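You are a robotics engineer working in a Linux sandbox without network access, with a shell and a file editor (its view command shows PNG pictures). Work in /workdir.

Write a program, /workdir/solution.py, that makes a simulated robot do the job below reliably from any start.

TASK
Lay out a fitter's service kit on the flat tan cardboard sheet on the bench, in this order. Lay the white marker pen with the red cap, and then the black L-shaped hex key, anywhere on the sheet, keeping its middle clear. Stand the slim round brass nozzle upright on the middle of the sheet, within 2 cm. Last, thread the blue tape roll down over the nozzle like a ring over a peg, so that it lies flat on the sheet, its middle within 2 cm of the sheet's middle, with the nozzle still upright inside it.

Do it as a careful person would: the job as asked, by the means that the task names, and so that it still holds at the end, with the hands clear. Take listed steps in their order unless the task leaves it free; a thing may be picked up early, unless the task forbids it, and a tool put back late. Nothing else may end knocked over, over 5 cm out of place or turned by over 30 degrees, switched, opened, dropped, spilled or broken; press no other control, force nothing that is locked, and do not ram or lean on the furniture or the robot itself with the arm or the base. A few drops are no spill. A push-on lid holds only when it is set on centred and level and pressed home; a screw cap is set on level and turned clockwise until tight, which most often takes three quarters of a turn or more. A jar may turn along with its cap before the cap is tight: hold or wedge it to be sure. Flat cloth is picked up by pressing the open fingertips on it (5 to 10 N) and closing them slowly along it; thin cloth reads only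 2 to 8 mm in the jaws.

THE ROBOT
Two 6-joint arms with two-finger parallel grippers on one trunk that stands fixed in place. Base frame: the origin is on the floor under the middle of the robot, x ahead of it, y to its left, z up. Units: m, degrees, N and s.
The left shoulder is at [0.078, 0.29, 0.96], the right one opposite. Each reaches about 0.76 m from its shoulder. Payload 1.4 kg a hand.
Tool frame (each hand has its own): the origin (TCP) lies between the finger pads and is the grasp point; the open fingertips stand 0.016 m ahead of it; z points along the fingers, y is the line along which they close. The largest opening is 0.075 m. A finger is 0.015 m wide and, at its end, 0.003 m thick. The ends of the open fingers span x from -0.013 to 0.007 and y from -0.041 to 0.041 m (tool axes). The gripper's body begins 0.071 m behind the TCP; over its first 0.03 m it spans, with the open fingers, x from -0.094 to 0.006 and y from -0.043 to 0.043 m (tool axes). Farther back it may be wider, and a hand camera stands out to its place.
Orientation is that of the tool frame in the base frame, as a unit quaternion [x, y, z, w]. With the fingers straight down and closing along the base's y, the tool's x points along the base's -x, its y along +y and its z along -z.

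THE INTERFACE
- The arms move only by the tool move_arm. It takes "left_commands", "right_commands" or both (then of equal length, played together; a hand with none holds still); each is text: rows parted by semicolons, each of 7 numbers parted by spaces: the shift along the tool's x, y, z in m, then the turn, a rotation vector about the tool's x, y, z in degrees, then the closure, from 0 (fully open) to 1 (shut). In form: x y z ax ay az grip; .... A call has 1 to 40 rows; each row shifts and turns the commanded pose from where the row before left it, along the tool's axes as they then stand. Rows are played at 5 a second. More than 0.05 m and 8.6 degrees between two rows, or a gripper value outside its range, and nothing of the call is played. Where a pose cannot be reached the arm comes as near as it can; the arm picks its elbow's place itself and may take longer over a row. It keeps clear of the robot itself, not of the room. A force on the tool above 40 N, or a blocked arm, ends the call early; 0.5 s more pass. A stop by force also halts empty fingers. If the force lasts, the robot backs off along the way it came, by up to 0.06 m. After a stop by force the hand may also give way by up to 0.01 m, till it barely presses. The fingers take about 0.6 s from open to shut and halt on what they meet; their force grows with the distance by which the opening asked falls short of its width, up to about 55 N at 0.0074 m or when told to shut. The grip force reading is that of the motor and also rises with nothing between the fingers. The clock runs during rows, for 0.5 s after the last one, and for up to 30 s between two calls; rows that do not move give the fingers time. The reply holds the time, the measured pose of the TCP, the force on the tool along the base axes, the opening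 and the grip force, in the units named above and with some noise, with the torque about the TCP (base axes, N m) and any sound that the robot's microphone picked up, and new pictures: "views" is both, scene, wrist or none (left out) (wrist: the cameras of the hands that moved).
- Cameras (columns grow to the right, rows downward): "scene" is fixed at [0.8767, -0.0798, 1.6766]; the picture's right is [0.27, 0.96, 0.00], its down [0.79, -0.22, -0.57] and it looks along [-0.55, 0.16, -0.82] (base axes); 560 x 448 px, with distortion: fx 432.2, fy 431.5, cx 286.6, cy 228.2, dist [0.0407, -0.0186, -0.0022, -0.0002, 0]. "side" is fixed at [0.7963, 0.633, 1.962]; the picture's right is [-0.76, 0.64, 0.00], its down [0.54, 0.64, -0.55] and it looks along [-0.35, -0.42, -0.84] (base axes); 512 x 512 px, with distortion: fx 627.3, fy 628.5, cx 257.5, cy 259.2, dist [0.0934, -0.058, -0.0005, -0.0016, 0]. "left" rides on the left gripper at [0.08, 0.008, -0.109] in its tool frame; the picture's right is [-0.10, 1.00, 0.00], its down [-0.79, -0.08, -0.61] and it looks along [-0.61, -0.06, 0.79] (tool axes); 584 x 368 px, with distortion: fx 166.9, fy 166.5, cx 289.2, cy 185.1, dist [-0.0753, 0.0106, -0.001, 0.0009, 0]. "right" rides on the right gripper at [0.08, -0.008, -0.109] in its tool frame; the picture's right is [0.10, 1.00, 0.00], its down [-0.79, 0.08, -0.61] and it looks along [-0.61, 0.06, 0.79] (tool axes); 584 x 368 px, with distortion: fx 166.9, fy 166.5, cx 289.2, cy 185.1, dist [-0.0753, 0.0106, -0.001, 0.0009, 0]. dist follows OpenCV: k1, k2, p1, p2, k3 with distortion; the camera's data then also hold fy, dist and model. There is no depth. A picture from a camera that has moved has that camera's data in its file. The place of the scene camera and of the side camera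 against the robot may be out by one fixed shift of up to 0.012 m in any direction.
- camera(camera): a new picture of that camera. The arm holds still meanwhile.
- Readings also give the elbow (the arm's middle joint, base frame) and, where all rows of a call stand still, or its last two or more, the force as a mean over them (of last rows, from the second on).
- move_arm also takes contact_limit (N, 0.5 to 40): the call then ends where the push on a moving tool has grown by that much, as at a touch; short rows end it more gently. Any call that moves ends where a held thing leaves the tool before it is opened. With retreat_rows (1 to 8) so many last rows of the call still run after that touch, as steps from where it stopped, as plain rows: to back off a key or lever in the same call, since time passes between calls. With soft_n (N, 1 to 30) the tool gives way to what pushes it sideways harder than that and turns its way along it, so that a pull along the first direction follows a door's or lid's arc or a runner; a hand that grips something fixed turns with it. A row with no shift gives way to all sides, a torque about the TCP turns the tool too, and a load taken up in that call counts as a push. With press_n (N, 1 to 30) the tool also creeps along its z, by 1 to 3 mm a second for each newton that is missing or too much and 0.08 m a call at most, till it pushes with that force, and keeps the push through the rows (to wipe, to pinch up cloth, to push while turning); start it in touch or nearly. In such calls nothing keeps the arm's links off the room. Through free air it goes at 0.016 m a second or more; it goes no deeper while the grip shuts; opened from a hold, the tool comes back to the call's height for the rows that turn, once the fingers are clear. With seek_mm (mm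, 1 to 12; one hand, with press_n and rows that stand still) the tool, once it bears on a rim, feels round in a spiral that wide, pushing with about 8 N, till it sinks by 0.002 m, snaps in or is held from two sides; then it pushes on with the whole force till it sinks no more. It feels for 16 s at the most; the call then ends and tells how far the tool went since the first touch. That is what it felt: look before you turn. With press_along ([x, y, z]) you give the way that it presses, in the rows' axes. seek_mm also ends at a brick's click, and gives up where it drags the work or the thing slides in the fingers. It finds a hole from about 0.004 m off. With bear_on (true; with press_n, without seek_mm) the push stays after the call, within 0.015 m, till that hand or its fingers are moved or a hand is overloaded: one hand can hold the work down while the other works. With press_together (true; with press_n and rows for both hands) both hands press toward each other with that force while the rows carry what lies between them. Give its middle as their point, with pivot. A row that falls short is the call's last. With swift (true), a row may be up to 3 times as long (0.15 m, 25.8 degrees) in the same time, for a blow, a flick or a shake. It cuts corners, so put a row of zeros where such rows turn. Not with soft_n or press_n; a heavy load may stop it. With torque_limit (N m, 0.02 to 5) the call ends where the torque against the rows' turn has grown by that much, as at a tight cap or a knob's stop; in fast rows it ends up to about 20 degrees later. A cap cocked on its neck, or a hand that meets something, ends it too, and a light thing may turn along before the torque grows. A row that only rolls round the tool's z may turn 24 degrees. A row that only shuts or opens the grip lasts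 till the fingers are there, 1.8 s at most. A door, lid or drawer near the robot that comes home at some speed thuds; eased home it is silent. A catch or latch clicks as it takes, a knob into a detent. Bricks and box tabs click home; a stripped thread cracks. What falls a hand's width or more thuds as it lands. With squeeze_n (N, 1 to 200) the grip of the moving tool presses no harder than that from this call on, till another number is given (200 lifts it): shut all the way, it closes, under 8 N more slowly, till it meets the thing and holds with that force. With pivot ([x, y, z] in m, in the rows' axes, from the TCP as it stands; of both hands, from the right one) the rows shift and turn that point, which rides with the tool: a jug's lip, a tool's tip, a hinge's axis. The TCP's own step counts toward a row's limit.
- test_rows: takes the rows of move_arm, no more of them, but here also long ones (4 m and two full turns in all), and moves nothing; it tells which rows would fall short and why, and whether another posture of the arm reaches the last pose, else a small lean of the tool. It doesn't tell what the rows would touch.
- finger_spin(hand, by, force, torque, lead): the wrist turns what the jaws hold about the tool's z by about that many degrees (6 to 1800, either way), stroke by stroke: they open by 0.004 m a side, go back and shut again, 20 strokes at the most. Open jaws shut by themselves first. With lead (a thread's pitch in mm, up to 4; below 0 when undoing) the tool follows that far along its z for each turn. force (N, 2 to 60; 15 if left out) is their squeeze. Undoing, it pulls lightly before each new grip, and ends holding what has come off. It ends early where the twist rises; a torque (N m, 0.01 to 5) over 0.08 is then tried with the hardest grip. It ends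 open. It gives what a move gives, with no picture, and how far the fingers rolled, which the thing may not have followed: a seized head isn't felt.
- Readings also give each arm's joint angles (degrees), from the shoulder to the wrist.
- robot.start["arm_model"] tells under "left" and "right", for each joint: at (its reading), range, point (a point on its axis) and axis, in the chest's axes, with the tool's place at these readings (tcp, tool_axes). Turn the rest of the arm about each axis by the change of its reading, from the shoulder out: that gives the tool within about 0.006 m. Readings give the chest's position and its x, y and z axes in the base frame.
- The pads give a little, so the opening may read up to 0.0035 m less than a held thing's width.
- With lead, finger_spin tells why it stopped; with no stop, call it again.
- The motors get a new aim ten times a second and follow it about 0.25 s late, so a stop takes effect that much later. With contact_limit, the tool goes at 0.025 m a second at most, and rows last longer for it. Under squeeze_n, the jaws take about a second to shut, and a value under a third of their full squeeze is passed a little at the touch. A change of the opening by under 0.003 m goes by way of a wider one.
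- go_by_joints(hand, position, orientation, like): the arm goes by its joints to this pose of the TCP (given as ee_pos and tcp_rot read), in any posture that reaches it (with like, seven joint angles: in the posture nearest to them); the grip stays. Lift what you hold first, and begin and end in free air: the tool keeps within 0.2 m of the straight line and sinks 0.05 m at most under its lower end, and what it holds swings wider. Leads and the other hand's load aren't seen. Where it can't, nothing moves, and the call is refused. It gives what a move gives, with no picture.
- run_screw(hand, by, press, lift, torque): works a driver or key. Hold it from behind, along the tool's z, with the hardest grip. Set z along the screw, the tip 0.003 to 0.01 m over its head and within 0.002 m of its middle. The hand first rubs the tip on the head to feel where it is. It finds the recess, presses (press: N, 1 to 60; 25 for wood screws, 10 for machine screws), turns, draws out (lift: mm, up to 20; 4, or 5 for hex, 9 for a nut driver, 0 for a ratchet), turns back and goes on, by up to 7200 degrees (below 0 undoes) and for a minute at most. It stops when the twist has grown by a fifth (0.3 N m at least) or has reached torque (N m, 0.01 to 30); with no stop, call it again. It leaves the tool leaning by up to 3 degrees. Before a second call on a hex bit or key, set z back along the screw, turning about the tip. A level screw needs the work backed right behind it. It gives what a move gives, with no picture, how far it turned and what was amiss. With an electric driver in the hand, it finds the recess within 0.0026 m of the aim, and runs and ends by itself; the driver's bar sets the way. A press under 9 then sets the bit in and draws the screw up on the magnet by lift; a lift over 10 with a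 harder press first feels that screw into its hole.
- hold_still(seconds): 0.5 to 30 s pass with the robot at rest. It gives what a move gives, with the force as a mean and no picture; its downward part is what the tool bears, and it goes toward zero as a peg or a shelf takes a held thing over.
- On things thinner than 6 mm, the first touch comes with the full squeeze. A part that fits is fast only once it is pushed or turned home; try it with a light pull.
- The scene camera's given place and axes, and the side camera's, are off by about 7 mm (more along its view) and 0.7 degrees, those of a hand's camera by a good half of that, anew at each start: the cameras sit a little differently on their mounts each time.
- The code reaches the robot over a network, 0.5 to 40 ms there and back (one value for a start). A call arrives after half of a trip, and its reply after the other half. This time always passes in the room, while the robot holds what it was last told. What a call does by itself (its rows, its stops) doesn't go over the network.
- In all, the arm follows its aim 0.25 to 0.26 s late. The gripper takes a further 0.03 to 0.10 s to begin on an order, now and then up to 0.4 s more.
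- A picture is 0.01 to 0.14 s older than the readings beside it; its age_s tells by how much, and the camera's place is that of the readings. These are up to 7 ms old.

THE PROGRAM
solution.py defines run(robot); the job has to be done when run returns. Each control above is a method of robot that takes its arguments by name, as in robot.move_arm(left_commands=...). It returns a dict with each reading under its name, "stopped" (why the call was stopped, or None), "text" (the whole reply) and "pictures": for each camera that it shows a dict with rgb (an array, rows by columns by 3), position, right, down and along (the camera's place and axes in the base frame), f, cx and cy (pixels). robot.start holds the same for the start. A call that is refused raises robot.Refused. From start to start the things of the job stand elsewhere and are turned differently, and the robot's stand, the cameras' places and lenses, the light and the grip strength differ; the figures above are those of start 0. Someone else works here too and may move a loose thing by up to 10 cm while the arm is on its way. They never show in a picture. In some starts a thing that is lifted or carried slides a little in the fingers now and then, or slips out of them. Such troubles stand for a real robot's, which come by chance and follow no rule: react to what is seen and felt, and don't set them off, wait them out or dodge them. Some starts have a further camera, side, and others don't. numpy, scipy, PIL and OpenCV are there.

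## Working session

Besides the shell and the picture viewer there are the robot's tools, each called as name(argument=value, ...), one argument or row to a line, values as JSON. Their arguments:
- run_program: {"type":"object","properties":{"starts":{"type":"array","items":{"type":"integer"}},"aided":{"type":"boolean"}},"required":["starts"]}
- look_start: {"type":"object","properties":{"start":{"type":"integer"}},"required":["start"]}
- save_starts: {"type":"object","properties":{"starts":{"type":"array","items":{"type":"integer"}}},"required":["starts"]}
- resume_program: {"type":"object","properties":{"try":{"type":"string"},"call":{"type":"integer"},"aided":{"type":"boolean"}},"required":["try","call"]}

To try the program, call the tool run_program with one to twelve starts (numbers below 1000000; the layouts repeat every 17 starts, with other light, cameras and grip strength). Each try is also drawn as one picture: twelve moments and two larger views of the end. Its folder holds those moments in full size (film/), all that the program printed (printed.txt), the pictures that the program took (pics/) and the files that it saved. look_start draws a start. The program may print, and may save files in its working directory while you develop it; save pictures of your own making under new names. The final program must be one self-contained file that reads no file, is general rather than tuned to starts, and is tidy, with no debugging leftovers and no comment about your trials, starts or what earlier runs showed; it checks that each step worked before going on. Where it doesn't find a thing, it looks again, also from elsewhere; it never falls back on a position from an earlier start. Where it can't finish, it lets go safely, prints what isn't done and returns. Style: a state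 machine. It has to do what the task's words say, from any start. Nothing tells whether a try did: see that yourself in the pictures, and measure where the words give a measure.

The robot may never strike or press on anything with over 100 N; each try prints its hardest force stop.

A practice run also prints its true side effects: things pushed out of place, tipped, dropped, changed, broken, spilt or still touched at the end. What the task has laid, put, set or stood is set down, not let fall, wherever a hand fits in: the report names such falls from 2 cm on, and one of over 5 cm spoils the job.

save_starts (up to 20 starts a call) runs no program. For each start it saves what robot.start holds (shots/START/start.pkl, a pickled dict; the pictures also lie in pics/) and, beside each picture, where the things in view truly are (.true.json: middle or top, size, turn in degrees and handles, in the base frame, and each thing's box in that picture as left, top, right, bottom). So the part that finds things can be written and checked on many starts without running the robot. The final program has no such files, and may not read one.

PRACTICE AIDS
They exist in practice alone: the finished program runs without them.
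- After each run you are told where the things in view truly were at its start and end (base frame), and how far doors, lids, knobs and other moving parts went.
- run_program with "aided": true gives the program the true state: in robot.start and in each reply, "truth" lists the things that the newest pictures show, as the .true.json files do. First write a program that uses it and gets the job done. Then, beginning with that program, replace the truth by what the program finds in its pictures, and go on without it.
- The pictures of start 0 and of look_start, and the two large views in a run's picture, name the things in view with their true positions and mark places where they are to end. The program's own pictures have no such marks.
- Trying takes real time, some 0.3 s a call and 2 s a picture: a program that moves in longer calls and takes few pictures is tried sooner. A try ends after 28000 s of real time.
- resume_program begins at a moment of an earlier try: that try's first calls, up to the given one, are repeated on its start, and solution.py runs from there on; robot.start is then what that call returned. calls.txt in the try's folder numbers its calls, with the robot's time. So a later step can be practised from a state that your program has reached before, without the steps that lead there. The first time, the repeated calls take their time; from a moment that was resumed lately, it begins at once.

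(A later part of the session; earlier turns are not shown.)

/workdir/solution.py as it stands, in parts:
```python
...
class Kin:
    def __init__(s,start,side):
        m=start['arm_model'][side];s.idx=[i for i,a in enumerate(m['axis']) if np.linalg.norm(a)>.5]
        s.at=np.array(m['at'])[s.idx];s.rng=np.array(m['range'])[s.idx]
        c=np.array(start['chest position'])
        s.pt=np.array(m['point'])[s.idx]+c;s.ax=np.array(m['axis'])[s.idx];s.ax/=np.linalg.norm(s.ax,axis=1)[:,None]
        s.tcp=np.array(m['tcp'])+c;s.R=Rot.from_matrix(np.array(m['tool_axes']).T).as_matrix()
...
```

View /workdir/v/a.png

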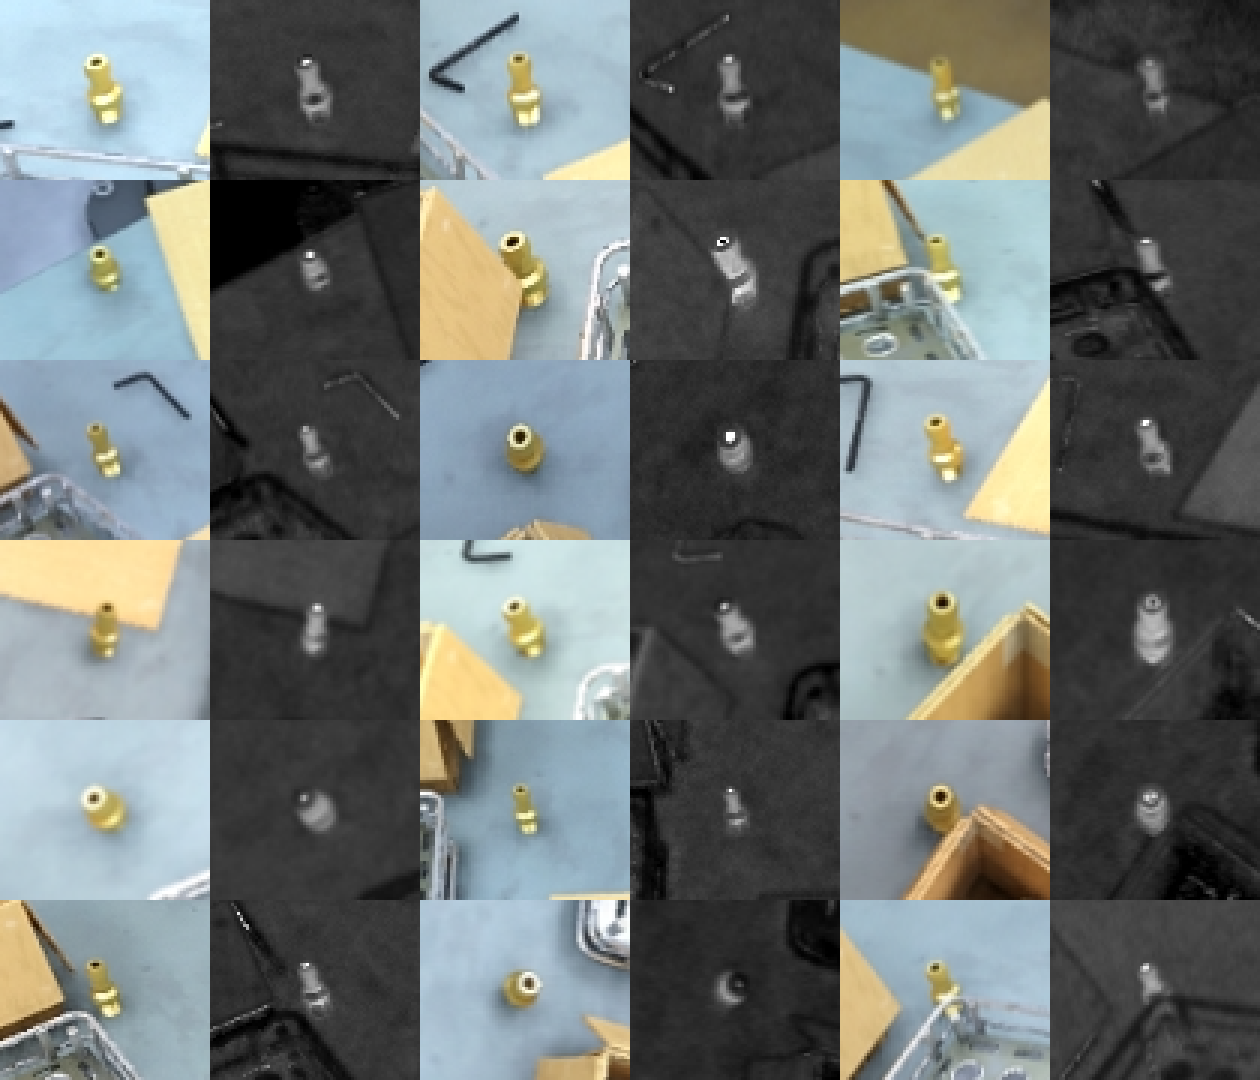

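```bash
mkdir -p /workdir/src && cd /workdir && cat > src/a_geometry.py <<'E'
"""Lay out a fitter's service kit on the cardboard sheet.

A state machine (class Job) moves one thing at a time: marker, hex key, nozzle,
tape roll. Before each step it looks at what is really done, so a thing that
was moved, missed or dropped is simply taken up again.

Poses are 4 x 4 matrices in the bench frame: the base frame, raised so that
z = 0 is the top of the bench. Lengths are in m and angles in radians. The
sheet's edges serve as a calibration target: each picture of them corrects
what the arms read and where the cameras are thought to be.
"""

from dataclasses import dataclass
from enum import Enum, auto
from functools import cached_property
from itertools import product

import cv2
import numpy as np
from numpy import radians
from numpy.linalg import inv, norm
from scipy import ndimage
from scipy.linalg import block_diag
from scipy.optimize import least_squares
from scipy.spatial import cKDTree
from scipy.spatial.transform import Rotation

SIDES = {"left": 1, "right": -1}
BENCH_HEIGHT, BENCH_HEIGHT_DOUBT = 0.76, 0.02
WORK_AREA = np.array([[0.2, -0.7], [0.8, 0.7]])
SHEET_HALF = np.array([0.085, 0.16])
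SHEET_TOP = 0.003
FULL_OPENING = 0.075


# ---------------------------------------------------------------- geometry

def pose(position=(0, 0, 0), turn=(0, 0, 0)):
    """The pose with this position and rotation vector."""
    matrix = np.eye(4)
    matrix[:3, :3] = cv2.Rodrigues(np.array(turn, float))[0]
    matrix[:3, 3] = position
    return matrix


def level(x, y, z=0.0, yaw=0.0):
    return pose((x, y, z), (0, 0, yaw))


def raised(frame, height):
    return level(0, 0, height) @ frame


def nudged(frame, twist, centre):
    """The frame turned about centre by twist[3:], then shifted by twist[:3]."""
    return pose(centre + twist[:3], twist[3:]) @ pose(-centre) @ frame


def apply(frames, points):
    """Points given in a frame, or in each of a stack of frames, as seen from outside."""
    return np.asarray(points) @ np.swapaxes(frames[..., :3, :3], -1, -2) + frames[..., None, :3, 3]


def turn_of(frames):
    return Rotation.from_matrix(frames[..., :3, :3]).as_rotvec()


def distance(a, b):
    return norm(a[..., :3, 3] - b[..., :3, 3], axis=-1)


def unit(vectors):
    return vectors / (norm(vectors, axis=-1, keepdims=True) + 1e-12)


def ramp(value, low, high):
    return np.clip((value - low) / (high - low), 0, 1)


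class Chain:
    """Kinematics of one arm in the base frame, for stacks of postures."""

    def __init__(self, start, side):
        model = start["arm_model"][side]
        chest = pose(start["chest position"], turn_of(np.array(start["chest axes"]).T))
        self.joints = np.flatnonzero(norm(model["axis"], axis=1) > 0.5)
        self.zero = radians(model["at"])[self.joints]
        self.low, self.high = radians(model["range"])[self.joints].T
        self.points = apply(chest, model["point"])[self.joints]
        self.axes = unit(np.array(model["axis"])[self.joints] @ chest[:3, :3].T)
        self.tool = chest @ pose(model["tcp"], turn_of(np.array(model["tool_axes"]).T))
        self.twists = np.zeros((6, 4, 4))
        for twist, axis, point in zip(self.twists, self.axes, self.points):
            twist[:3, :3] = np.cross(np.eye(3), axis)
            twist[:3, 3] = np.cross(point, axis)
        self.working = radians([0, 50, 70, 45, 90, 0])

    def forward(self, angles):
        """The tool's pose and its Jacobian."""
        turns = np.asarray(angles) - self.zero
        frame, axes, points = np.eye(4), [], []
        for joint, twist in enumerate(self.twists):
            turn = turns[..., joint, None, None]
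            frame = frame @ (np.eye(4) + np.sin(turn) * twist + (1 - np.cos(turn)) * (twist @ twist))
            axes.append(frame[..., :3, :3] @ self.axes[joint])
            points.append(frame[..., :3, :3] @ self.points[joint] + frame[..., :3, 3])
        tool, axes, points = frame @ self.tool, np.stack(axes, -2), np.stack(points, -2)
        columns = np.concatenate([np.cross(axes, tool[..., None, :3, 3] - points), axes], -1)
        return tool, np.swapaxes(columns, -1, -2)

    def inverse(self, tools):
        """Joint angles for a stack of tool poses, and the room they leave (below 0: out of reach)."""
        angles = np.tile(self.working, (len(tools), 1))
        weight = np.array([1, 1, 1, 0.2, 0.2, 0.2])[:, None]
        unsolved = np.arange(len(tools))
        for _ in range(30):
            here, jacobian = self.forward(angles[unsolved])
            goal = tools[unsolved]
            error = np.c_[goal[:, :3, 3] - here[:, :3, 3], turn_of(goal @ inv(here))][..., None] * weight
            far = norm(error, axis=(1, 2)) > 5e-5
            unsolved, error, jacobian = unsolved[far], error[far], jacobian[far] * weight
            if not len(unsolved):
                break
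            transposed = np.swapaxes(jacobian, 1, 2)
            step = np.linalg.solve(transposed @ jacobian + 1e-4 * np.eye(6), transposed @ error)[..., 0]
            step /= np.maximum(1, abs(step).max(1, keepdims=True) / 0.4)
            angles[unsolved] = np.clip(angles[unsolved] + step, self.low, self.high)
        stretched = radians([0, 0, 20, 0, 0, 0])
        room = np.minimum(angles - self.low - stretched, self.high - angles).min(1)
        room[unsolved] = -1
        return angles, room
E
cat > src/b_shapes.py <<'E'


# ------------------------------------------------------------------ shapes

def circle(centre, axis, radius, count=16):
    across = np.linalg.svd(np.array([axis], float))[2][1:]
    angles = np.linspace(0, 2 * np.pi, count, endpoint=False)
    return np.array(centre) + radius * np.c_[np.cos(angles), np.sin(angles)] @ across


def rod(start, end, radius, end_radius=None, count=16):
    """Corner points of a cylinder or cone."""
    axis = np.subtract(end, start)
    return np.vstack([circle(start, axis, radius, count), circle(end, axis, end_radius or radius, count)])


def beads(start, end, radius, count):
    """A row of balls, as rows of x, y, z and radius."""
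    return np.c_[np.linspace(start, end, count), np.full(count, radius)]


FINGER_FRONT = 0.0055
FINGER_SECTIONS = np.array([  # z, back edge (x) and thickness, in the tool frame
    [0.016, -0.005, 0.002], [0.0, -0.016, 0.0055], [-0.008, -0.022, 0.008],
    [-0.03, -0.04, 0.0175], [-0.05, -0.075, 0.025], [-0.062, -0.09, 0.025]])


def finger_parts(gap):
    """Convex pieces of both fingers in the tool frame."""
    return [np.array([(x, sign * (gap / 2 + y), z) for z, back, thickness in FINGER_SECTIONS[i:i + 2]
                      for x in (back, FINGER_FRONT) for y in (0, thickness)])
            for sign in (1, -1) for i in range(len(FINGER_SECTIONS) - 1)]


@dataclass(eq=False)
class Thing:
    """A thing of the kit, in its own frame, whose origin is about its centre of mass."""
    name: str
    colour: str         # the map of View in which it shows
    parts: list         # convex pieces of that colour
    holes: list         # convex pieces that hide the colour
    probes: np.ndarray  # points that always show the colour
    anchor: tuple       # the middle of its largest patch of colour
    balls: np.ndarray   # its whole body
    rests: list         # the ways it can lie on a level surface


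MARKER = Thing(
    "marker pen", "red",
    parts=[rod((0.024, 0, 0), (0.0675, 0, 0), 0.009, 0.008), rod((-0.0675, 0, 0), (-0.058, 0, 0), 0.008)],
    holes=[],
    probes=np.array([(x, 0, 0) for x in (-0.064, -0.061, 0.03, 0.04, 0.05, 0.062)]),
    anchor=(0.045, 0, 0),
    balls=beads((-0.059, 0, 0), (0.059, 0, 0), 0.009, 13),
    rests=[level(0, 0, 0.009)])

KEY_TIP, KEY_BEND, KEY_TOE = np.array([(-0.059, -0.005, 0), (0.0335, -0.005, 0), (0.0335, 0.0285, 0)])
KEY_BALLS = np.vstack([beads(KEY_TIP, KEY_BEND, 0.0025, 14), beads(KEY_BEND, KEY_TOE, 0.0025, 6)])
KEY = Thing(
    "hex key", "dark",
    parts=[rod(KEY_TIP, KEY_BEND - (0.004, 0, 0), 0.0027), rod(KEY_BEND + (0, 0.004, 0), KEY_TOE, 0.0027),
           rod(KEY_BEND - (0.005, 0, 0), KEY_BEND + (0, 0.005, 0), 0.0027)],
    holes=[],
    probes=KEY_BALLS[:, :3],
    anchor=(0, 0, 0),
    balls=KEY_BALLS,
    rests=[level(0, 0, 0.0025), pose((0, 0, 0.0025), (np.pi, 0, 0))])

NOZZLE_PROFILE = [(-0.025, 0.007), (-0.014, 0.007), (-0.011, 0.011), (-0.004, 0.011), (0.0, 0.007), (0.025, 0.007)]
NOZZLE = Thing(
    "brass nozzle", "brass",
    parts=[rod((0, 0, z0), (0, 0, z1), r0, r1) for (z0, r0), (z1, r1) in zip(NOZZLE_PROFILE, NOZZLE_PROFILE[1:])],
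    holes=[],
    probes=np.linspace((0, 0, -0.022), (0, 0, 0.022), 7),
    anchor=(0, 0, -0.002),
    balls=np.vstack([beads((0, 0, -0.018), (0, 0, 0.018), 0.007, 6), [(0, 0, -0.007, 0.011)]]),
    rests=[level(0, 0, 0.025), pose((0, 0, 0.0105), (0, np.pi / 2, 0))])

TAPE_WALL = 0.047
TAPE = Thing(
    "tape roll", "blue",
    parts=[rod((0, 0, -0.0125), (0, 0, 0.0125), 0.056, count=48)],
    holes=[circle((0, 0, 0.0125), (0, 0, 1), 0.041, 48)],
    probes=circle((0, 0, 0.0125), (0, 0, 1), 0.049),
    anchor=(0, 0, 0.005),
    balls=np.vstack([np.c_[circle((0, 0, z), (0, 0, 1), TAPE_WALL, 30), np.full(30, 0.009)]
                     for z in (-0.0035, 0.0035)]),
    rests=[level(0, 0, 0.0125)])

KIT = (MARKER, KEY, NOZZLE, TAPE)
E
cat > src/c_vision.py <<'E'


# ---------------------------------------------------------------- pictures

class View:
    """One picture, with its camera's pose and maps of the colours that matter."""

    def __init__(self, name, picture):
        self.name = name
        self.rgb = np.asarray(picture["rgb"], np.float32)
        self.size = np.array(self.rgb.shape[1::-1])
        self.focal = np.array([picture["f"], picture.get("fy", picture["f"])], float)
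        self.centre = np.array([picture["cx"], picture["cy"]], float)
        self.distortion = np.array(picture.get("dist", np.zeros(5)), float)
        axes = np.array([picture["right"], picture["down"], picture["along"]]).T
        self.given = pose(picture["position"], turn_of(axes))
        self.frame = raised(self.given, -BENCH_HEIGHT)
        self.hand = np.zeros(self.rgb.shape[:2], bool)

    def project(self, points):
        local = (np.asarray(points) - self.frame[:3, 3]) @ self.frame[:3, :3]
        depth = np.maximum(local[..., 2], 0.25 * norm(local, axis=-1) + 1e-9)
        x, y = local[..., 0] / depth + 9 * (local[..., 2] < 0), local[..., 1] / depth
        k1, k2, p1, p2, k3 = self.distortion
        r2 = x * x + y * y
        widest = 2 * np.sum((self.size / 2 / self.focal) ** 2)
        radial = np.polyval([k3, k2, k1, 1], np.minimum(r2, widest))
        bent = np.stack([x * radial + 2 * p1 * x * y + p2 * (r2 + 2 * x * x),
                         y * radial + 2 * p2 * x * y + p1 * (r2 + 2 * y * y)], -1)
        return bent * self.focal + self.centre

    def rays(self, pixels):
        """Unit lines of sight, in the camera's axes."""
        bent = ((np.asarray(pixels, float) - self.centre) / self.focal).reshape(-1, 1, 2)
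        flat = cv2.undistortPointsIter(bent, np.eye(3), self.distortion, None, None, (cv2.TERM_CRITERIA_COUNT, 30, 0))
        return unit(np.c_[flat[:, 0], np.ones(len(flat))])

    def on_plane(self, pixels, height):
        rays = self.rays(pixels) @ self.frame[:3, :3].T
        return self.frame[:3, 3] + rays * (height - self.frame[2, 3]) / np.minimum(rays[:, 2:], -1e-3)

    def sample(self, image, points):
        """The image's values where the points show; zero outside the picture."""
        pixels = np.rint(self.project(points)).astype(int)
        within = np.clip(pixels, 0, self.size - 1)
        values = image[within[..., 1], within[..., 0]]
        values[(pixels != within).any(-1)] = 0
        return values

    def pixel_size(self, point):
        return norm(point - self.frame[:3, 3]) / self.focal[0]

    def draw(self, parts, frame, corner, size, scale=1.0, holes=()):
        """The silhouette of convex parts in the window that begins at pixel corner."""
        fine = 3
        canvas = np.zeros((size[1] * fine, size[0] * fine), np.uint8)
        for pieces, value in ((parts, 255), (holes, 0)):
            for piece in pieces:
                pixels = (self.project(apply(frame, piece)) - corner + 0.5) * scale * fine - 0.5
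                outline = cv2.convexHull(np.rint(pixels * 16).astype(np.int32))
                cv2.fillConvexPoly(canvas, outline, value, cv2.LINE_AA, 4)
        return cv2.resize(canvas, tuple(size), interpolation=cv2.INTER_AREA).astype(np.float32) / 255

    @cached_property
    def balanced(self):
        """The picture in units of the bench's colour."""
        x, y = np.meshgrid(np.linspace(0.3, 0.6, 30), np.linspace(-0.55, 0.55, 110))
        colours = self.sample(self.rgb, np.c_[x.ravel(), y.ravel(), np.zeros(x.size)])
        grey = (colours.min(1) > np.maximum(70, 0.6 * colours.max(1))) & (colours[:, 2] > 0.93 * colours[:, 0])
        bench = np.median(colours[grey] if grey.sum() > 20 else self.rgb.reshape(-1, 3), axis=0)
        return (self.rgb + 4) / (bench + 4)

    def contrast(self, first, second):
        a, b = self.balanced[..., first], self.balanced[..., second]
        return (a - b) / np.maximum(a + b, 0.5)

    @cached_property
    def light(self):
        return self.balanced.max(2)

    @cached_property
    def red(self):
        return ramp(self.contrast(0, 1) - np.maximum(self.contrast(1, 2), 0), 0.1, 0.35)

    @cached_property
    def blue(self):
        return ramp(self.contrast(2, 0), 0.1, 0.3)

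    @cached_property
    def brass(self):
        """Yellow beyond what cardboard of the same redness has."""
        excess = self.contrast(1, 2) - 1.6 * abs(self.contrast(0, 1))
        return ramp(excess - cv2.morphologyEx(np.maximum(excess, 0), cv2.MORPH_OPEN, np.ones((45, 45))), 0.03, 0.11)

    @cached_property
    def dark(self):
        """Thin dark things on a light ground."""
        ground = cv2.morphologyEx(cv2.GaussianBlur(self.light, (0, 0), 1), cv2.MORPH_CLOSE, np.ones((21, 21)))
        return ramp(self.light / ground, 0.8, 0.4) * (ground > 0.6) * ramp(abs(self.contrast(0, 2)), 0.35, 0.25)

    @cached_property
    def tan(self):
        warm = self.contrast(0, 2)
        mask = (warm > 0.08) & (warm < 0.42) & (self.light > 0.8) & (self.red < 0.1)
        return cv2.morphologyEx(mask.astype(np.uint8), cv2.MORPH_OPEN, np.ones((3, 3)))


def fit_silhouette(view, evidence, valid, parts, holes, frame_of, doubt):
    """Adjust the parameters of frame_of till the parts' silhouette covers the evidence.

    doubt holds each parameter's spread about zero. Returns the frame, the
    likeness (0 to 1) and the share of the silhouette that is in plain view.
    """
    doubt = np.asarray(doubt, float)
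    values = np.zeros(len(doubt))
    corners = np.vstack(parts)
    pixels = view.project(apply(frame_of(values), corners))
    margin = 4 + 0.012 / view.pixel_size(frame_of(values)[:3, 3])
    low = np.clip(pixels.min(0) - margin, 0, view.size).astype(int)
    high = np.clip(pixels.max(0) + margin, 0, view.size).astype(int)
    inside = np.mean(((pixels >= 0) & (pixels < view.size)).all(1))
    if inside < 0.3:
        return frame_of(values), 0.0, 0.0
    coarse = 1 + int(np.sqrt(np.prod(high - low)) // 130)
    size = (high - low) // coarse
    window = np.s_[low[1]:low[1] + size[1] * coarse, low[0]:low[0] + size[0] * coarse]
    seen, weight = (cv2.resize(image[window].astype(np.float32), tuple(size), interpolation=cv2.INTER_AREA)
                    for image in (evidence, valid))
    moves = [norm(view.project(apply(frame_of(step * 0.01), corners)) - pixels, axis=1).mean() / 0.01
             for step in np.diag(doubt)]
    steps = np.minimum(0.7 * coarse / (np.array(moves) + 1e-9), 1)

    def drawn(at):
        return view.draw(parts, frame_of(at * doubt), low, size, 1 / coarse, holes)

    def soft(image, blur):
        return cv2.GaussianBlur(image * weight, (0, 0), blur).ravel()

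    for blur in (3, 3, 2, 2, 1.5, 1, 1, 1):
        error = soft(seen - drawn(values), blur)
        slopes = np.array([soft(drawn(values + step) - drawn(values - step), blur) / (2 * step.sum())
                           for step in np.diag(steps)])
        change = np.linalg.solve(slopes @ slopes.T + np.eye(len(doubt)), slopes @ error - values)
        values += change / max(1, abs(change / steps).max() / (3 * blur))
    model = drawn(values)
    reach = 2 * int(margin / coarse * 0.7) + 1
    near = cv2.dilate((model > 0.1).astype(np.uint8), np.ones((reach, reach)))
    likeness = unit(soft(model, 1)) @ unit(soft(seen * near, 1))
    return frame_of(values * doubt), likeness, inside * (model * weight).sum() / (model.sum() + 1e-9)


def measure_mount(view, tool, gap):
    """The hand camera's pose in the tool frame, from where the open fingers show; with the fit's likeness."""
    parts = finger_parts(gap)
    ends = [part for part in parts if part[:, 2].min() > -0.02]
    around = cv2.dilate((view.draw(ends, tool, (0, 0), view.size) > 0).astype(np.uint8), np.ones((29, 29)))
    fingers, likeness, _ = fit_silhouette(
        view, ramp(view.light, 0.75, 0.45), around, [part for part in parts if part[:, 2].min() > -0.055], [],
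        lambda change: nudged(tool, change, tool[:3, 3]), [0.01] * 3 + [0.004] * 3)
    return inv(fingers) @ view.frame, likeness


def edge_rays(view, mask):
    """Lines of sight to those points of the mask's outline where cardboard borders on the bench."""
    outlines = cv2.findContours(mask.astype(np.uint8), cv2.RETR_EXTERNAL, cv2.CHAIN_APPROX_NONE)[0]
    if not outlines:
        return np.zeros((0, 3))
    pixels = np.vstack(outlines)[::2, 0]
    slope_y, slope_x = np.gradient(cv2.GaussianBlur(mask.astype(np.float32), (0, 0), 2))
    outward = -unit(np.stack([slope_x, slope_y], -1)[pixels[:, 1], pixels[:, 0]])
    offsets = np.arange(-4, 4.1, 0.5)
    across = (pixels[:, None] + outward[:, None] * offsets[:, None]).T[::-1]
    warmth = ndimage.map_coordinates(view.balanced[..., 0] - view.balanced[..., 2], across, order=1)
    light = ndimage.map_coordinates(view.light, across, order=1)
    inner, outer = warmth[:2].mean(0), warmth[-2:].mean(0)
    clean = (inner - outer > 0.15) & (abs(outer) < 0.15) & (light.min(0) > 0.65)
    if not clean.any():
        return np.zeros((0, 3))
    crossing = offsets[0] - 0.25 + 0.5 * ramp(warmth[:, clean], outer[clean], inner[clean]).sum(0)
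    return view.rays(pixels[clean] + outward[clean] * crossing[:, None])
E
cat > src/d_calib.py <<'E'


# ------------------------------------------------------------- calibration

class Calibration:
    """A Kalman filter over the sheet's pose and the errors of the arms and the cameras.

    Each camera has a shift and a turn. A hand's has in addition the arm's joint
    offsets, each joint's sag under weight, and a shift on its mount.
    """

    FIXED_DOUBT = np.r_[[0.012] * 3, radians([0.7] * 3)]
    HAND_DOUBT = np.r_[[0.006] * 3, radians([0.4] * 3), radians([0.7, 1, 1, 2.5, 2.5, 2.5]),
                       [0.02] * 6, [0.001] * 3]
    VIEW_DOUBT = {True: np.r_[[0.001] * 3, radians([0.15] * 3)], False: np.r_[[0.0003] * 3, radians([0.02] * 3)]}
    SHIFT, TURN, OFFSET, SAG, MOUNT = np.s_[:3], np.s_[3:6], np.s_[6:12], np.s_[12:18], np.s_[18:]
    CORNERS = np.c_[np.array([(-1, -1), (1, -1), (1, 1), (-1, 1)]) * SHEET_HALF, np.zeros(4)]

    def __init__(self, chains, fixed_cameras):
        self.chains = chains
        self.mounts = {}
        self.sheet_found = False
        blocks = {name: np.diag(self.FIXED_DOUBT ** 2) for name in fixed_cameras}
        for side, chain in chains.items():
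            # The offsets turn the hand, but hardly displace it in its usual posture.
            spread = np.diag(self.HAND_DOUBT)
            jacobian = chain.forward(chain.working)[1][:3]
            spread[self.SHIFT] -= jacobian @ spread[self.OFFSET] - (jacobian * jacobian[2]) @ spread[self.SAG]
            blocks[side] = spread @ spread.T
        self.covariance = block_diag(np.eye(3), *blocks.values())
        self.state = np.zeros(len(self.covariance))
        ends = 3 + np.cumsum([len(block) for block in blocks.values()])
        self.slots = {name: np.s_[end - len(block):end] for (name, block), end in zip(blocks.items(), ends)}
        heights = [slot.start + 2 for slot in self.slots.values()]
        self.state[heights] = -BENCH_HEIGHT
        self.covariance[np.ix_(heights, heights)] += BENCH_HEIGHT_DOUBT ** 2

    @property
    def sheet(self):
        """The middle of the sheet's upper face; y runs along its length."""
        x, y, yaw = self.state[:3]
        return level(x, y, SHEET_TOP, yaw)

    def joint_errors(self, side, angles):
        errors = self.state[self.slots[side]]
        return errors[self.OFFSET] - errors[self.SAG] * self.chains[side].forward(angles)[1][..., 2, :]

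    def tool(self, side, angles):
        """Where the tool truly is when the joints read these angles."""
        shift = self.state[self.slots[side]][self.SHIFT]
        return pose(shift) @ self.chains[side].forward(angles + self.joint_errors(side, angles))[0]

    def angles(self, side, tools):
        """What the joints must read for a stack of true tool poses, and the room left to them."""
        shift = self.state[self.slots[side]][self.SHIFT]
        angles, room = self.chains[side].inverse(pose(-shift) @ np.asarray(tools))
        return angles - self.joint_errors(side, angles), room

    def camera(self, view, angles):
        """The camera's pose, the point that its errors turn it about, and how they follow from the state."""
        slot = self.slots[view.name]
        errors = self.state[slot]
        effect = np.zeros((6, len(self.state)))
        if view.name not in self.chains:
            effect[:, slot] = np.eye(6)
            frame = nudged(view.given, errors, view.given[:3, 3])
            return frame, frame[:3, 3], effect
        tool = self.tool(view.name, angles)
        jacobian = self.chains[view.name].forward(angles + self.joint_errors(view.name, angles))[1]
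        own = effect[:, slot]
        own[:3, self.SHIFT] = np.eye(3)
        own[3:, self.TURN] = own[:3, self.MOUNT] = tool[:3, :3]
        own[:, self.OFFSET], own[:, self.SAG] = jacobian, -jacobian * jacobian[2]
        return tool @ pose(errors[self.MOUNT], errors[self.TURN]) @ self.mounts[view.name], tool[:3, 3], effect

    def loosen_sheet(self, by):
        self.covariance[:3, :3] += np.diag([by, by, by / 0.15]) ** 2

    def observe(self, view, angles=None):
        """Learn from the sheet's edges in this picture and set its camera's pose. Was the sheet seen?"""
        view.frame = self.camera(view, angles)[0]
        count, labels, stats, _ = cv2.connectedComponentsWithStats(view.tan)
        patches = {label: view.on_plane(np.argwhere(labels == label)[::5, ::-1], SHEET_TOP)
                   for label in range(1, count) if stats[label, cv2.CC_STAT_AREA] > 250}
        self.loosen_sheet(0.0003)
        seen = self.sheet_found and self.match(view, angles, labels, patches, least_sides=2)
        if not seen:
            seen = self.find_anew(view, angles, labels, patches)
        self.sheet_found |= seen
        view.frame = self.camera(view, angles)[0]
        return seen

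    def find_anew(self, view, angles, labels, patches):
        """Try each patch of cardboard that has about the sheet's size."""
        state, covariance = self.state.copy(), self.covariance.copy()
        for points in patches.values():
            middle, sides, degrees = cv2.minAreaRect(points[:, :2].astype(np.float32))
            if np.all(abs(np.sort(sides) / (2 * SHEET_HALF) - 1) < 0.25):
                yaw = radians(degrees + 90 * (sides[0] > sides[1]))
                self.state[:3] = *middle, (yaw + np.pi / 2) % np.pi - np.pi / 2
                self.loosen_sheet(0.1)
                if self.match(view, angles, labels, patches, least_sides=3):
                    return True
                self.state, self.covariance = state.copy(), covariance.copy()
        return False

    def match(self, view, angles, labels, patches, least_sides):
        """Fit the sheet's outline to the picture, and keep the result if it is believable."""
        on_sheet = [label for label, points in patches.items()
                    if np.mean((abs(apply(inv(self.sheet), points)[:, :2]) < SHEET_HALF + 0.02).all(1)) > 0.5]
        rays = edge_rays(view, np.isin(labels, on_sheet))
        if len(rays) < 40:
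            return False
        frame, centre, effect = self.camera(view, angles)
        effect = np.vstack([effect, np.eye(3, len(self.state))])
        prior = effect @ self.covariance @ effect.T
        prior[:6, :6] += np.diag(self.VIEW_DOUBT[view.name in self.chains] ** 2)
        root = np.linalg.cholesky(prior)

        def outside(scaled):
            """How many pixels each edge point lies outside each of the four sides."""
            change = root @ scaled
            camera = nudged(frame, change[:6], centre)
            x, y, yaw = self.state[:3] + change[6:]
            corners = apply(inv(camera) @ level(x, y, SHEET_TOP * 0.75, yaw), self.CORNERS)
            return rays @ unit(np.cross(np.roll(corners, -1, 0), corners)).T * -view.focal[0]

        scaled = np.zeros(9)
        for tolerance in (8, 4, 2, 1, 0.6):
            misses = outside(scaled)
            side = misses.argmax(1)
            trust = np.sqrt(250 / max(len(rays), 150)) / (1 + (misses.max(1) / tolerance) ** 2) * (0.6 / tolerance) ** 0.5
            fit = least_squares(lambda at: np.r_[outside(at)[np.arange(len(side)), side] * trust, at],
                                scaled, method="lm", max_nfev=60)
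            scaled = fit.x
        close = abs(outside(scaled).max(1)) < 1
        if close.mean() < 0.6 or (np.bincount(side[close]) >= 8).sum() < least_sides or scaled @ scaled > 50:
            return False
        posterior = root @ inv(fit.jac.T @ fit.jac) @ root.T
        gain = self.covariance @ effect.T @ inv(prior)
        self.state = self.state + gain @ root @ scaled
        self.covariance = self.covariance - gain @ (prior - posterior) @ gain.T
        return True
E
cat > build.sh <<'E'
#!/bin/bash
cd /workdir; cat src/[a-y]_*.py > core.py
if [ "$1" = final ]; then cp core.py solution.py; elif [ "$1" = dev ]; then cat core.py src/z_dev.py > solution.py; fi
E
chmod +x build.sh; ./build.sh; cat > t_cal.py <<'E'
from core import *
import pickle,sys,time
np.set_printoptions(suppress=True,linewidth=200)
def setup(s):
    ch={a:Chain(s,a) for a in SIDES};C=Calibration(ch,[n for n in s['pictures'] if n not in SIDES]);info=[]
    C.given={}
    for a in SIDES:
        v=View(a,s['pictures'][a]);tool=ch[a].forward(ang(C,s,a))[0];C.given[a]=inv(tool)@v.given
        C.mounts[a],lk=measure_mount(v,raised(tool,-BENCH_HEIGHT),s[a+'_finger_gap'])
        info.append(np.r_[(C.mounts[a][:3,3]-C.given[a][:3,3])*1000,lk])
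    V={n:View(n,p) for n,p in s['pictures'].items()}
    ok=[C.observe(V[n],ang(C,s,n)) for n in sorted(V,key=lambda n:n in SIDES)]
    return C,V,ok,info
def ang(C,o,a): return radians(o[a+'_joint angles'])[C.chains[a].joints] if a in SIDES else None
if __name__=='__main__':
  I=[]
  for st in range(20):
    s=pickle.load(open(f'shots/{st}/start.pkl','rb'));t=time.time()
    C,V,ok,info=setup(s);I+=info
    print(st,np.array(ok)*1,C.state[:2].round(3),np.degrees(C.state[2]).round(1),info[0].round(2),info[1].round(2),round(time.time()-t,2))
  print(np.mean(I,0),np.std(I,0))
E
python3 t_cal.py
```

```text
0 [1 1 1 1] [ 0.471 -0.005] 13.8 [2.04 1.85 4.38 0.97] [ 4.03 -0.54  3.03  1.  ] 0.36
1 [1 1 1 1] [ 0.418 -0.   ] -0.3 [2.4  0.83 0.07 0.99] [-2.33 -0.92  0.29  0.98] 0.36
2 [1 1 1 1] [0.496 0.003] -1.1 [3.4  0.53 1.89 0.98] [ 0.04  0.21 -1.21  1.  ] 0.34
3 [0 1 1 1] [ 0.439 -0.098] -10.6 [ 3.08 -0.35  0.92  1.  ] [-0.5   4.57  3.05  0.99] 0.31
4 [1 1 1 1] [ 0.522 -0.099] -6.3 [ 2.34 -1.34  0.38  0.99] [10.75  0.75 -3.46  1.  ] 0.33
5 [1 1 1 1] [ 0.424 -0.036] 5.0 [-2.43 -4.37  0.16  1.  ] [1.8  3.96 1.28 0.98] 0.32
6 [1 1 1 1] [ 0.446 -0.095] 5.8 [ 1.54 -1.57  4.24  0.99] [ 6.52 -0.29 -1.07  0.98] 0.32
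7 [1 1 1 1] [0.468 0.001] 0.1 [ 0.84 -0.03 -1.42  0.99] [ 1.66  4.17 -6.97  1.  ] 0.35
8 [1 1 1 1] [0.42  0.004] -0.2 [-4.49  0.2   5.64  0.99] [ 2.83 -2.68 -1.86  0.99] 0.33
9 [1 1 1 1] [ 0.475 -0.007] -14.1 [ 5.97 -0.89 -1.97  0.99] [-6.01 -0.87  0.12  0.94] 0.34
10 [1 1 1 1] [ 0.456 -0.118] 0.9 [-0.55 -1.06  2.82  1.  ] [5.56 0.09 1.32 0.98] 0.37
11 [1 1 1 1] [ 0.468 -0.051] -0.2 [-0.48 -1.49 -0.59  0.99] [ 4.87 -2.73 -1.04  1.  ] 0.32
12 [1 1 1 1] [ 0.422 -0.046] 0.1 [ 2.64  0.85 -6.14  0.99] [3.05 2.06 5.95 0.99] 0.31
13 [1 1 1 1] [ 0.439 -0.013] -2.3 [-0.45 -0.73  2.92  1.  ] [ 0.14  0.41 -0.75  1.  ] 0.32
14 [1 1 1 1] [ 0.458 -0.083] 21.3 [ 0.29  1.04 -2.68  0.98] [-6.38  1.69  5.62  1.  ] 0.32
15 [1 1 1 1] [ 0.493 -0.103] 2.4 [-1.86 -3.5  12.11  1.  ] [-0.25  2.04 -3.82  0.98] 0.32
16 [1 1 1 1] [ 0.515 -0.099] -0.3 [-1.65 -3.81  9.49  1.  ] [-7.35  1.94 13.91  0.99] 0.32
17 [1 1 1 1] [ 0.471 -0.004] 14.0 [7.72 1.89 1.46 0.99] [-3.18  1.22  4.53  0.99] 0.3
18 [1 0 1 1] [ 0.415 -0.001] 0.0 [3.8  1.76 2.6  0.98] [-4.61  3.49  4.54  0.99] 0.28
19 [1 1 1 1] [0.497 0.009] -1.4 [ 1.27 -1.96  4.17  0.93] [1.22 1.09 2.28 0.98] 0.3
[0.93210433 0.18782248 1.6545822  0.9877231 ] [3.801116   2.07010833 4.20239037 0.01433395]
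```

```bash
cd /workdir && cat > t_cal2.py <<'E'
from t_cal import *
import copy
for r in (7,11,12,1):
    s,L=pickle.load(open(f'runs/003_start{r}/log.pkl','rb'))
    C,V,ok,info=setup(s)
    for a in ('right','left'):
        n=0;E=[];E4=[];oks=[];Z=[]
        for l in L:
            o=l['o']
            if l['side']!=a or not o.get('pictures'):continue
            q=ang(C,o,a);v=View(a,o['pictures'][a]);T0=inv(C.sheet)@C.tool(a,q)
            if l['tag'] in('down','up'):
                low=apply(C.tool(a,q),np.vstack(finger_parts(0)))[:,2].min()
                Z.append((low*1000,o[a+'_mean force'][2],apply(C4.tool(a,q),np.vstack(finger_parts(0)))[:,2].min()*1000))
                if len(Z)>1:continue
            oks.append(C.observe(v,q));T1=inv(C.sheet)@C.tool(a,q);n+=1
            if n==4:C4=copy.deepcopy(C)
            if n>4:
                E.append(np.r_[(T1-T0)[:3,3]*1000,np.degrees(turn_of(T1@inv(T0)))]);T4=inv(C4.sheet)@C4.tool(a,q)
                E4.append(np.r_[(T1-T4)[:3,3]*1000,np.degrees(turn_of(T1@inv(T4)))])
        Z=np.array(Z);k=np.argmax(Z[:,1]>3.5);e=C.state[C.slots[a]]
        print(r,a[0],sum(oks),len(oks),'innov',np.sqrt(np.mean(np.square(E),0)).round(2),'after4',np.sqrt(np.mean(np.square(E4),0)).round(2),'touch',Z[k].round(1),'sag',e[12:18].round(3),'mount',(e[18:]*1000).round(1))
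E
python3 t_cal2.py
```

```text
7 r 47 48 innov [0.46 0.61 0.23 0.02 0.03 0.05] after4 [1.67 1.48 1.49 0.1  0.25 0.11] touch [5.8 3.8 7.1] sag [ 0.     0.055 -0.001  0.004  0.027 -0.001] mount [ 0.9  0.4 -2.5]
7 l 41 49 innov [0.37 0.48 0.17 0.02 0.03 0.08] after4 [1.48 0.75 1.29 0.09 0.36 0.09] touch [4.5 3.6 6.3] sag [0.    0.053 0.003 0.013 0.024 0.001] mount [ 0.2 -0.1 -2.6]
11 r 48 49 innov [0.45 0.44 0.25 0.02 0.03 0.07] after4 [1.28 0.82 1.92 0.17 0.12 0.24] touch [4.8 4.3 7.2] sag [ 0.     0.059 -0.01  -0.011  0.026  0.   ] mount [ 0.3 -0.  -2.4]
11 l 48 49 innov [0.34 0.41 0.15 0.03 0.03 0.08] after4 [1.3  0.66 1.7  0.26 0.18 0.21] touch [4.  4.1 6.7] sag [ 0.     0.047 -0.005  0.016  0.018 -0.   ] mount [ 0.5 -0.1 -1.8]
12 r 49 49 innov [0.39 0.61 0.38 0.03 0.05 0.08] after4 [0.98 2.86 1.96 0.26 0.18 0.18] touch [4.8 4.2 6.4] sag [0.    0.073 0.009 0.004 0.047 0.001] mount [-0.7  0.5 -2.3]
12 l 47 49 innov [0.33 0.32 0.18 0.03 0.04 0.07] after4 [1.24 0.53 1.24 0.18 0.63 0.09] touch [4.8 3.8 6.7] sag [ 0.     0.057  0.009  0.006  0.018 -0.   ] mount [-0.2 -0.3 -1.6]
1 r 46 49 innov [0.34 0.39 0.18 0.02 0.02 0.06] after4 [0.8  0.99 1.08 0.06 0.07 0.2 ] touch [2.4 4.7 3.6] sag [ 0.     0.05  -0.007  0.006  0.01  -0.   ] mount [-1.   0.2 -1. ]
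1 l 49 49 innov [0.22 0.39 0.13 0.06 0.02 0.07] after4 [0.87 1.28 0.75 0.43 0.2  0.18] touch [4.1 4.3 4.5] sag [ 0.     0.05  -0.001 -0.005  0.028 -0.001] mount [ 0.9  0.2 -2.3]
```

```bash
cd /workdir && python3 - <<'E'
import re
p='src/b_shapes.py';s=open(p).read()
s=s.replace("FINGER_FRONT = 0.0055","FINGER_FRONT = 0.005").replace("""[0.016, -0.005, 0.002], [0.0, -0.016, 0.0055], [-0.008, -0.022, 0.008],
    [-0.03, -0.04, 0.0175], [-0.05, -0.075, 0.025], [-0.062, -0.09, 0.025]])""","""[0.0155, -0.005, 0.0015], [-0.002, -0.0165, 0.0055], [-0.0105, -0.0225, 0.008],
    [-0.0325, -0.04, 0.0175], [-0.052, -0.075, 0.025], [-0.064, -0.09, 0.025]])""")
open(p,'w').write(s)
p='src/d_calib.py';s=open(p).read()
s=s.replace("[0.02] * 6, [0.001] * 3]","[0.01] * 6, [0.001] * 3]\n    USUAL_SAG = [0, 0.055, 0, 0.006, 0.025, 0]  # per m of the hand's level lever about the joint")
s=s.replace("        heights = [slot","        for side in chains:\n            self.state[self.slots[side]][self.SAG] = self.USUAL_SAG\n        heights = [slot")
open(p,'w').write(s)
E
./build.sh; python3 t_cal.py | tail -1; python3 t_cal2.py
```

```text
[0.29967954 0.17600052 0.00586253 0.98730742] [3.76014129 2.05800855 4.25754067 0.01295314]
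7 r 47 48 innov [0.44 0.54 0.18 0.01 0.03 0.05] after4 [1.52 1.43 1.42 0.1  0.24 0.15] touch [4.9 3.8 5.5] sag [ 0.     0.06  -0.005  0.004  0.031 -0.   ] mount [ 1.   0.4 -2.1]
7 l 41 49 innov [0.34 0.45 0.16 0.02 0.03 0.08] after4 [1.23 0.69 1.22 0.09 0.34 0.1 ] touch [3.6 3.6 4.6] sag [ 0.     0.06  -0.002  0.008  0.029  0.   ] mount [ 0.3 -0.1 -2.1]
11 r 48 49 innov [0.41 0.38 0.11 0.02 0.02 0.07] after4 [1.14 0.72 1.   0.14 0.19 0.18] touch [4.2 4.3 5.3] sag [ 0.     0.062 -0.011 -0.003  0.03   0.   ] mount [ 0.6 -0.  -1.8]
11 l 48 49 innov [0.31 0.38 0.11 0.02 0.03 0.08] after4 [1.16 0.65 1.21 0.29 0.23 0.19] touch [3.3 4.1 4.6] sag [ 0.     0.055 -0.006  0.008  0.028 -0.   ] mount [ 0.6 -0.1 -1.1]
12 r 49 49 innov [0.37 0.55 0.37 0.03 0.04 0.08] after4 [0.76 2.5  1.59 0.21 0.17 0.16] touch [3.9 4.2 5.2] sag [0.    0.075 0.002 0.005 0.037 0.   ] mount [-0.6  0.6 -2. ]
12 l 48 49 innov [0.32 0.31 0.15 0.03 0.04 0.07] after4 [1.09 0.59 1.13 0.15 0.54 0.08] touch [3.8 3.8 4.9] sag [ 0.     0.065  0.001  0.006  0.028 -0.   ] mount [-0.1 -0.3 -1.3]
1 r 46 49 innov [0.3  0.35 0.11 0.01 0.01 0.06] after4 [0.51 0.86 0.48 0.03 0.03 0.22] touch [2.3 4.7 2.7] sag [ 0.     0.058 -0.007  0.004  0.024 -0.   ] mount [-0.7  0.1 -0.4]
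1 l 49 49 innov [0.21 0.36 0.14 0.05 0.02 0.07] after4 [0.59 1.09 0.43 0.33 0.14 0.17] touch [3.5 4.3 3.2] sag [ 0.     0.058 -0.007 -0.     0.031 -0.   ] mount [ 1.   0.2 -1.5]
```

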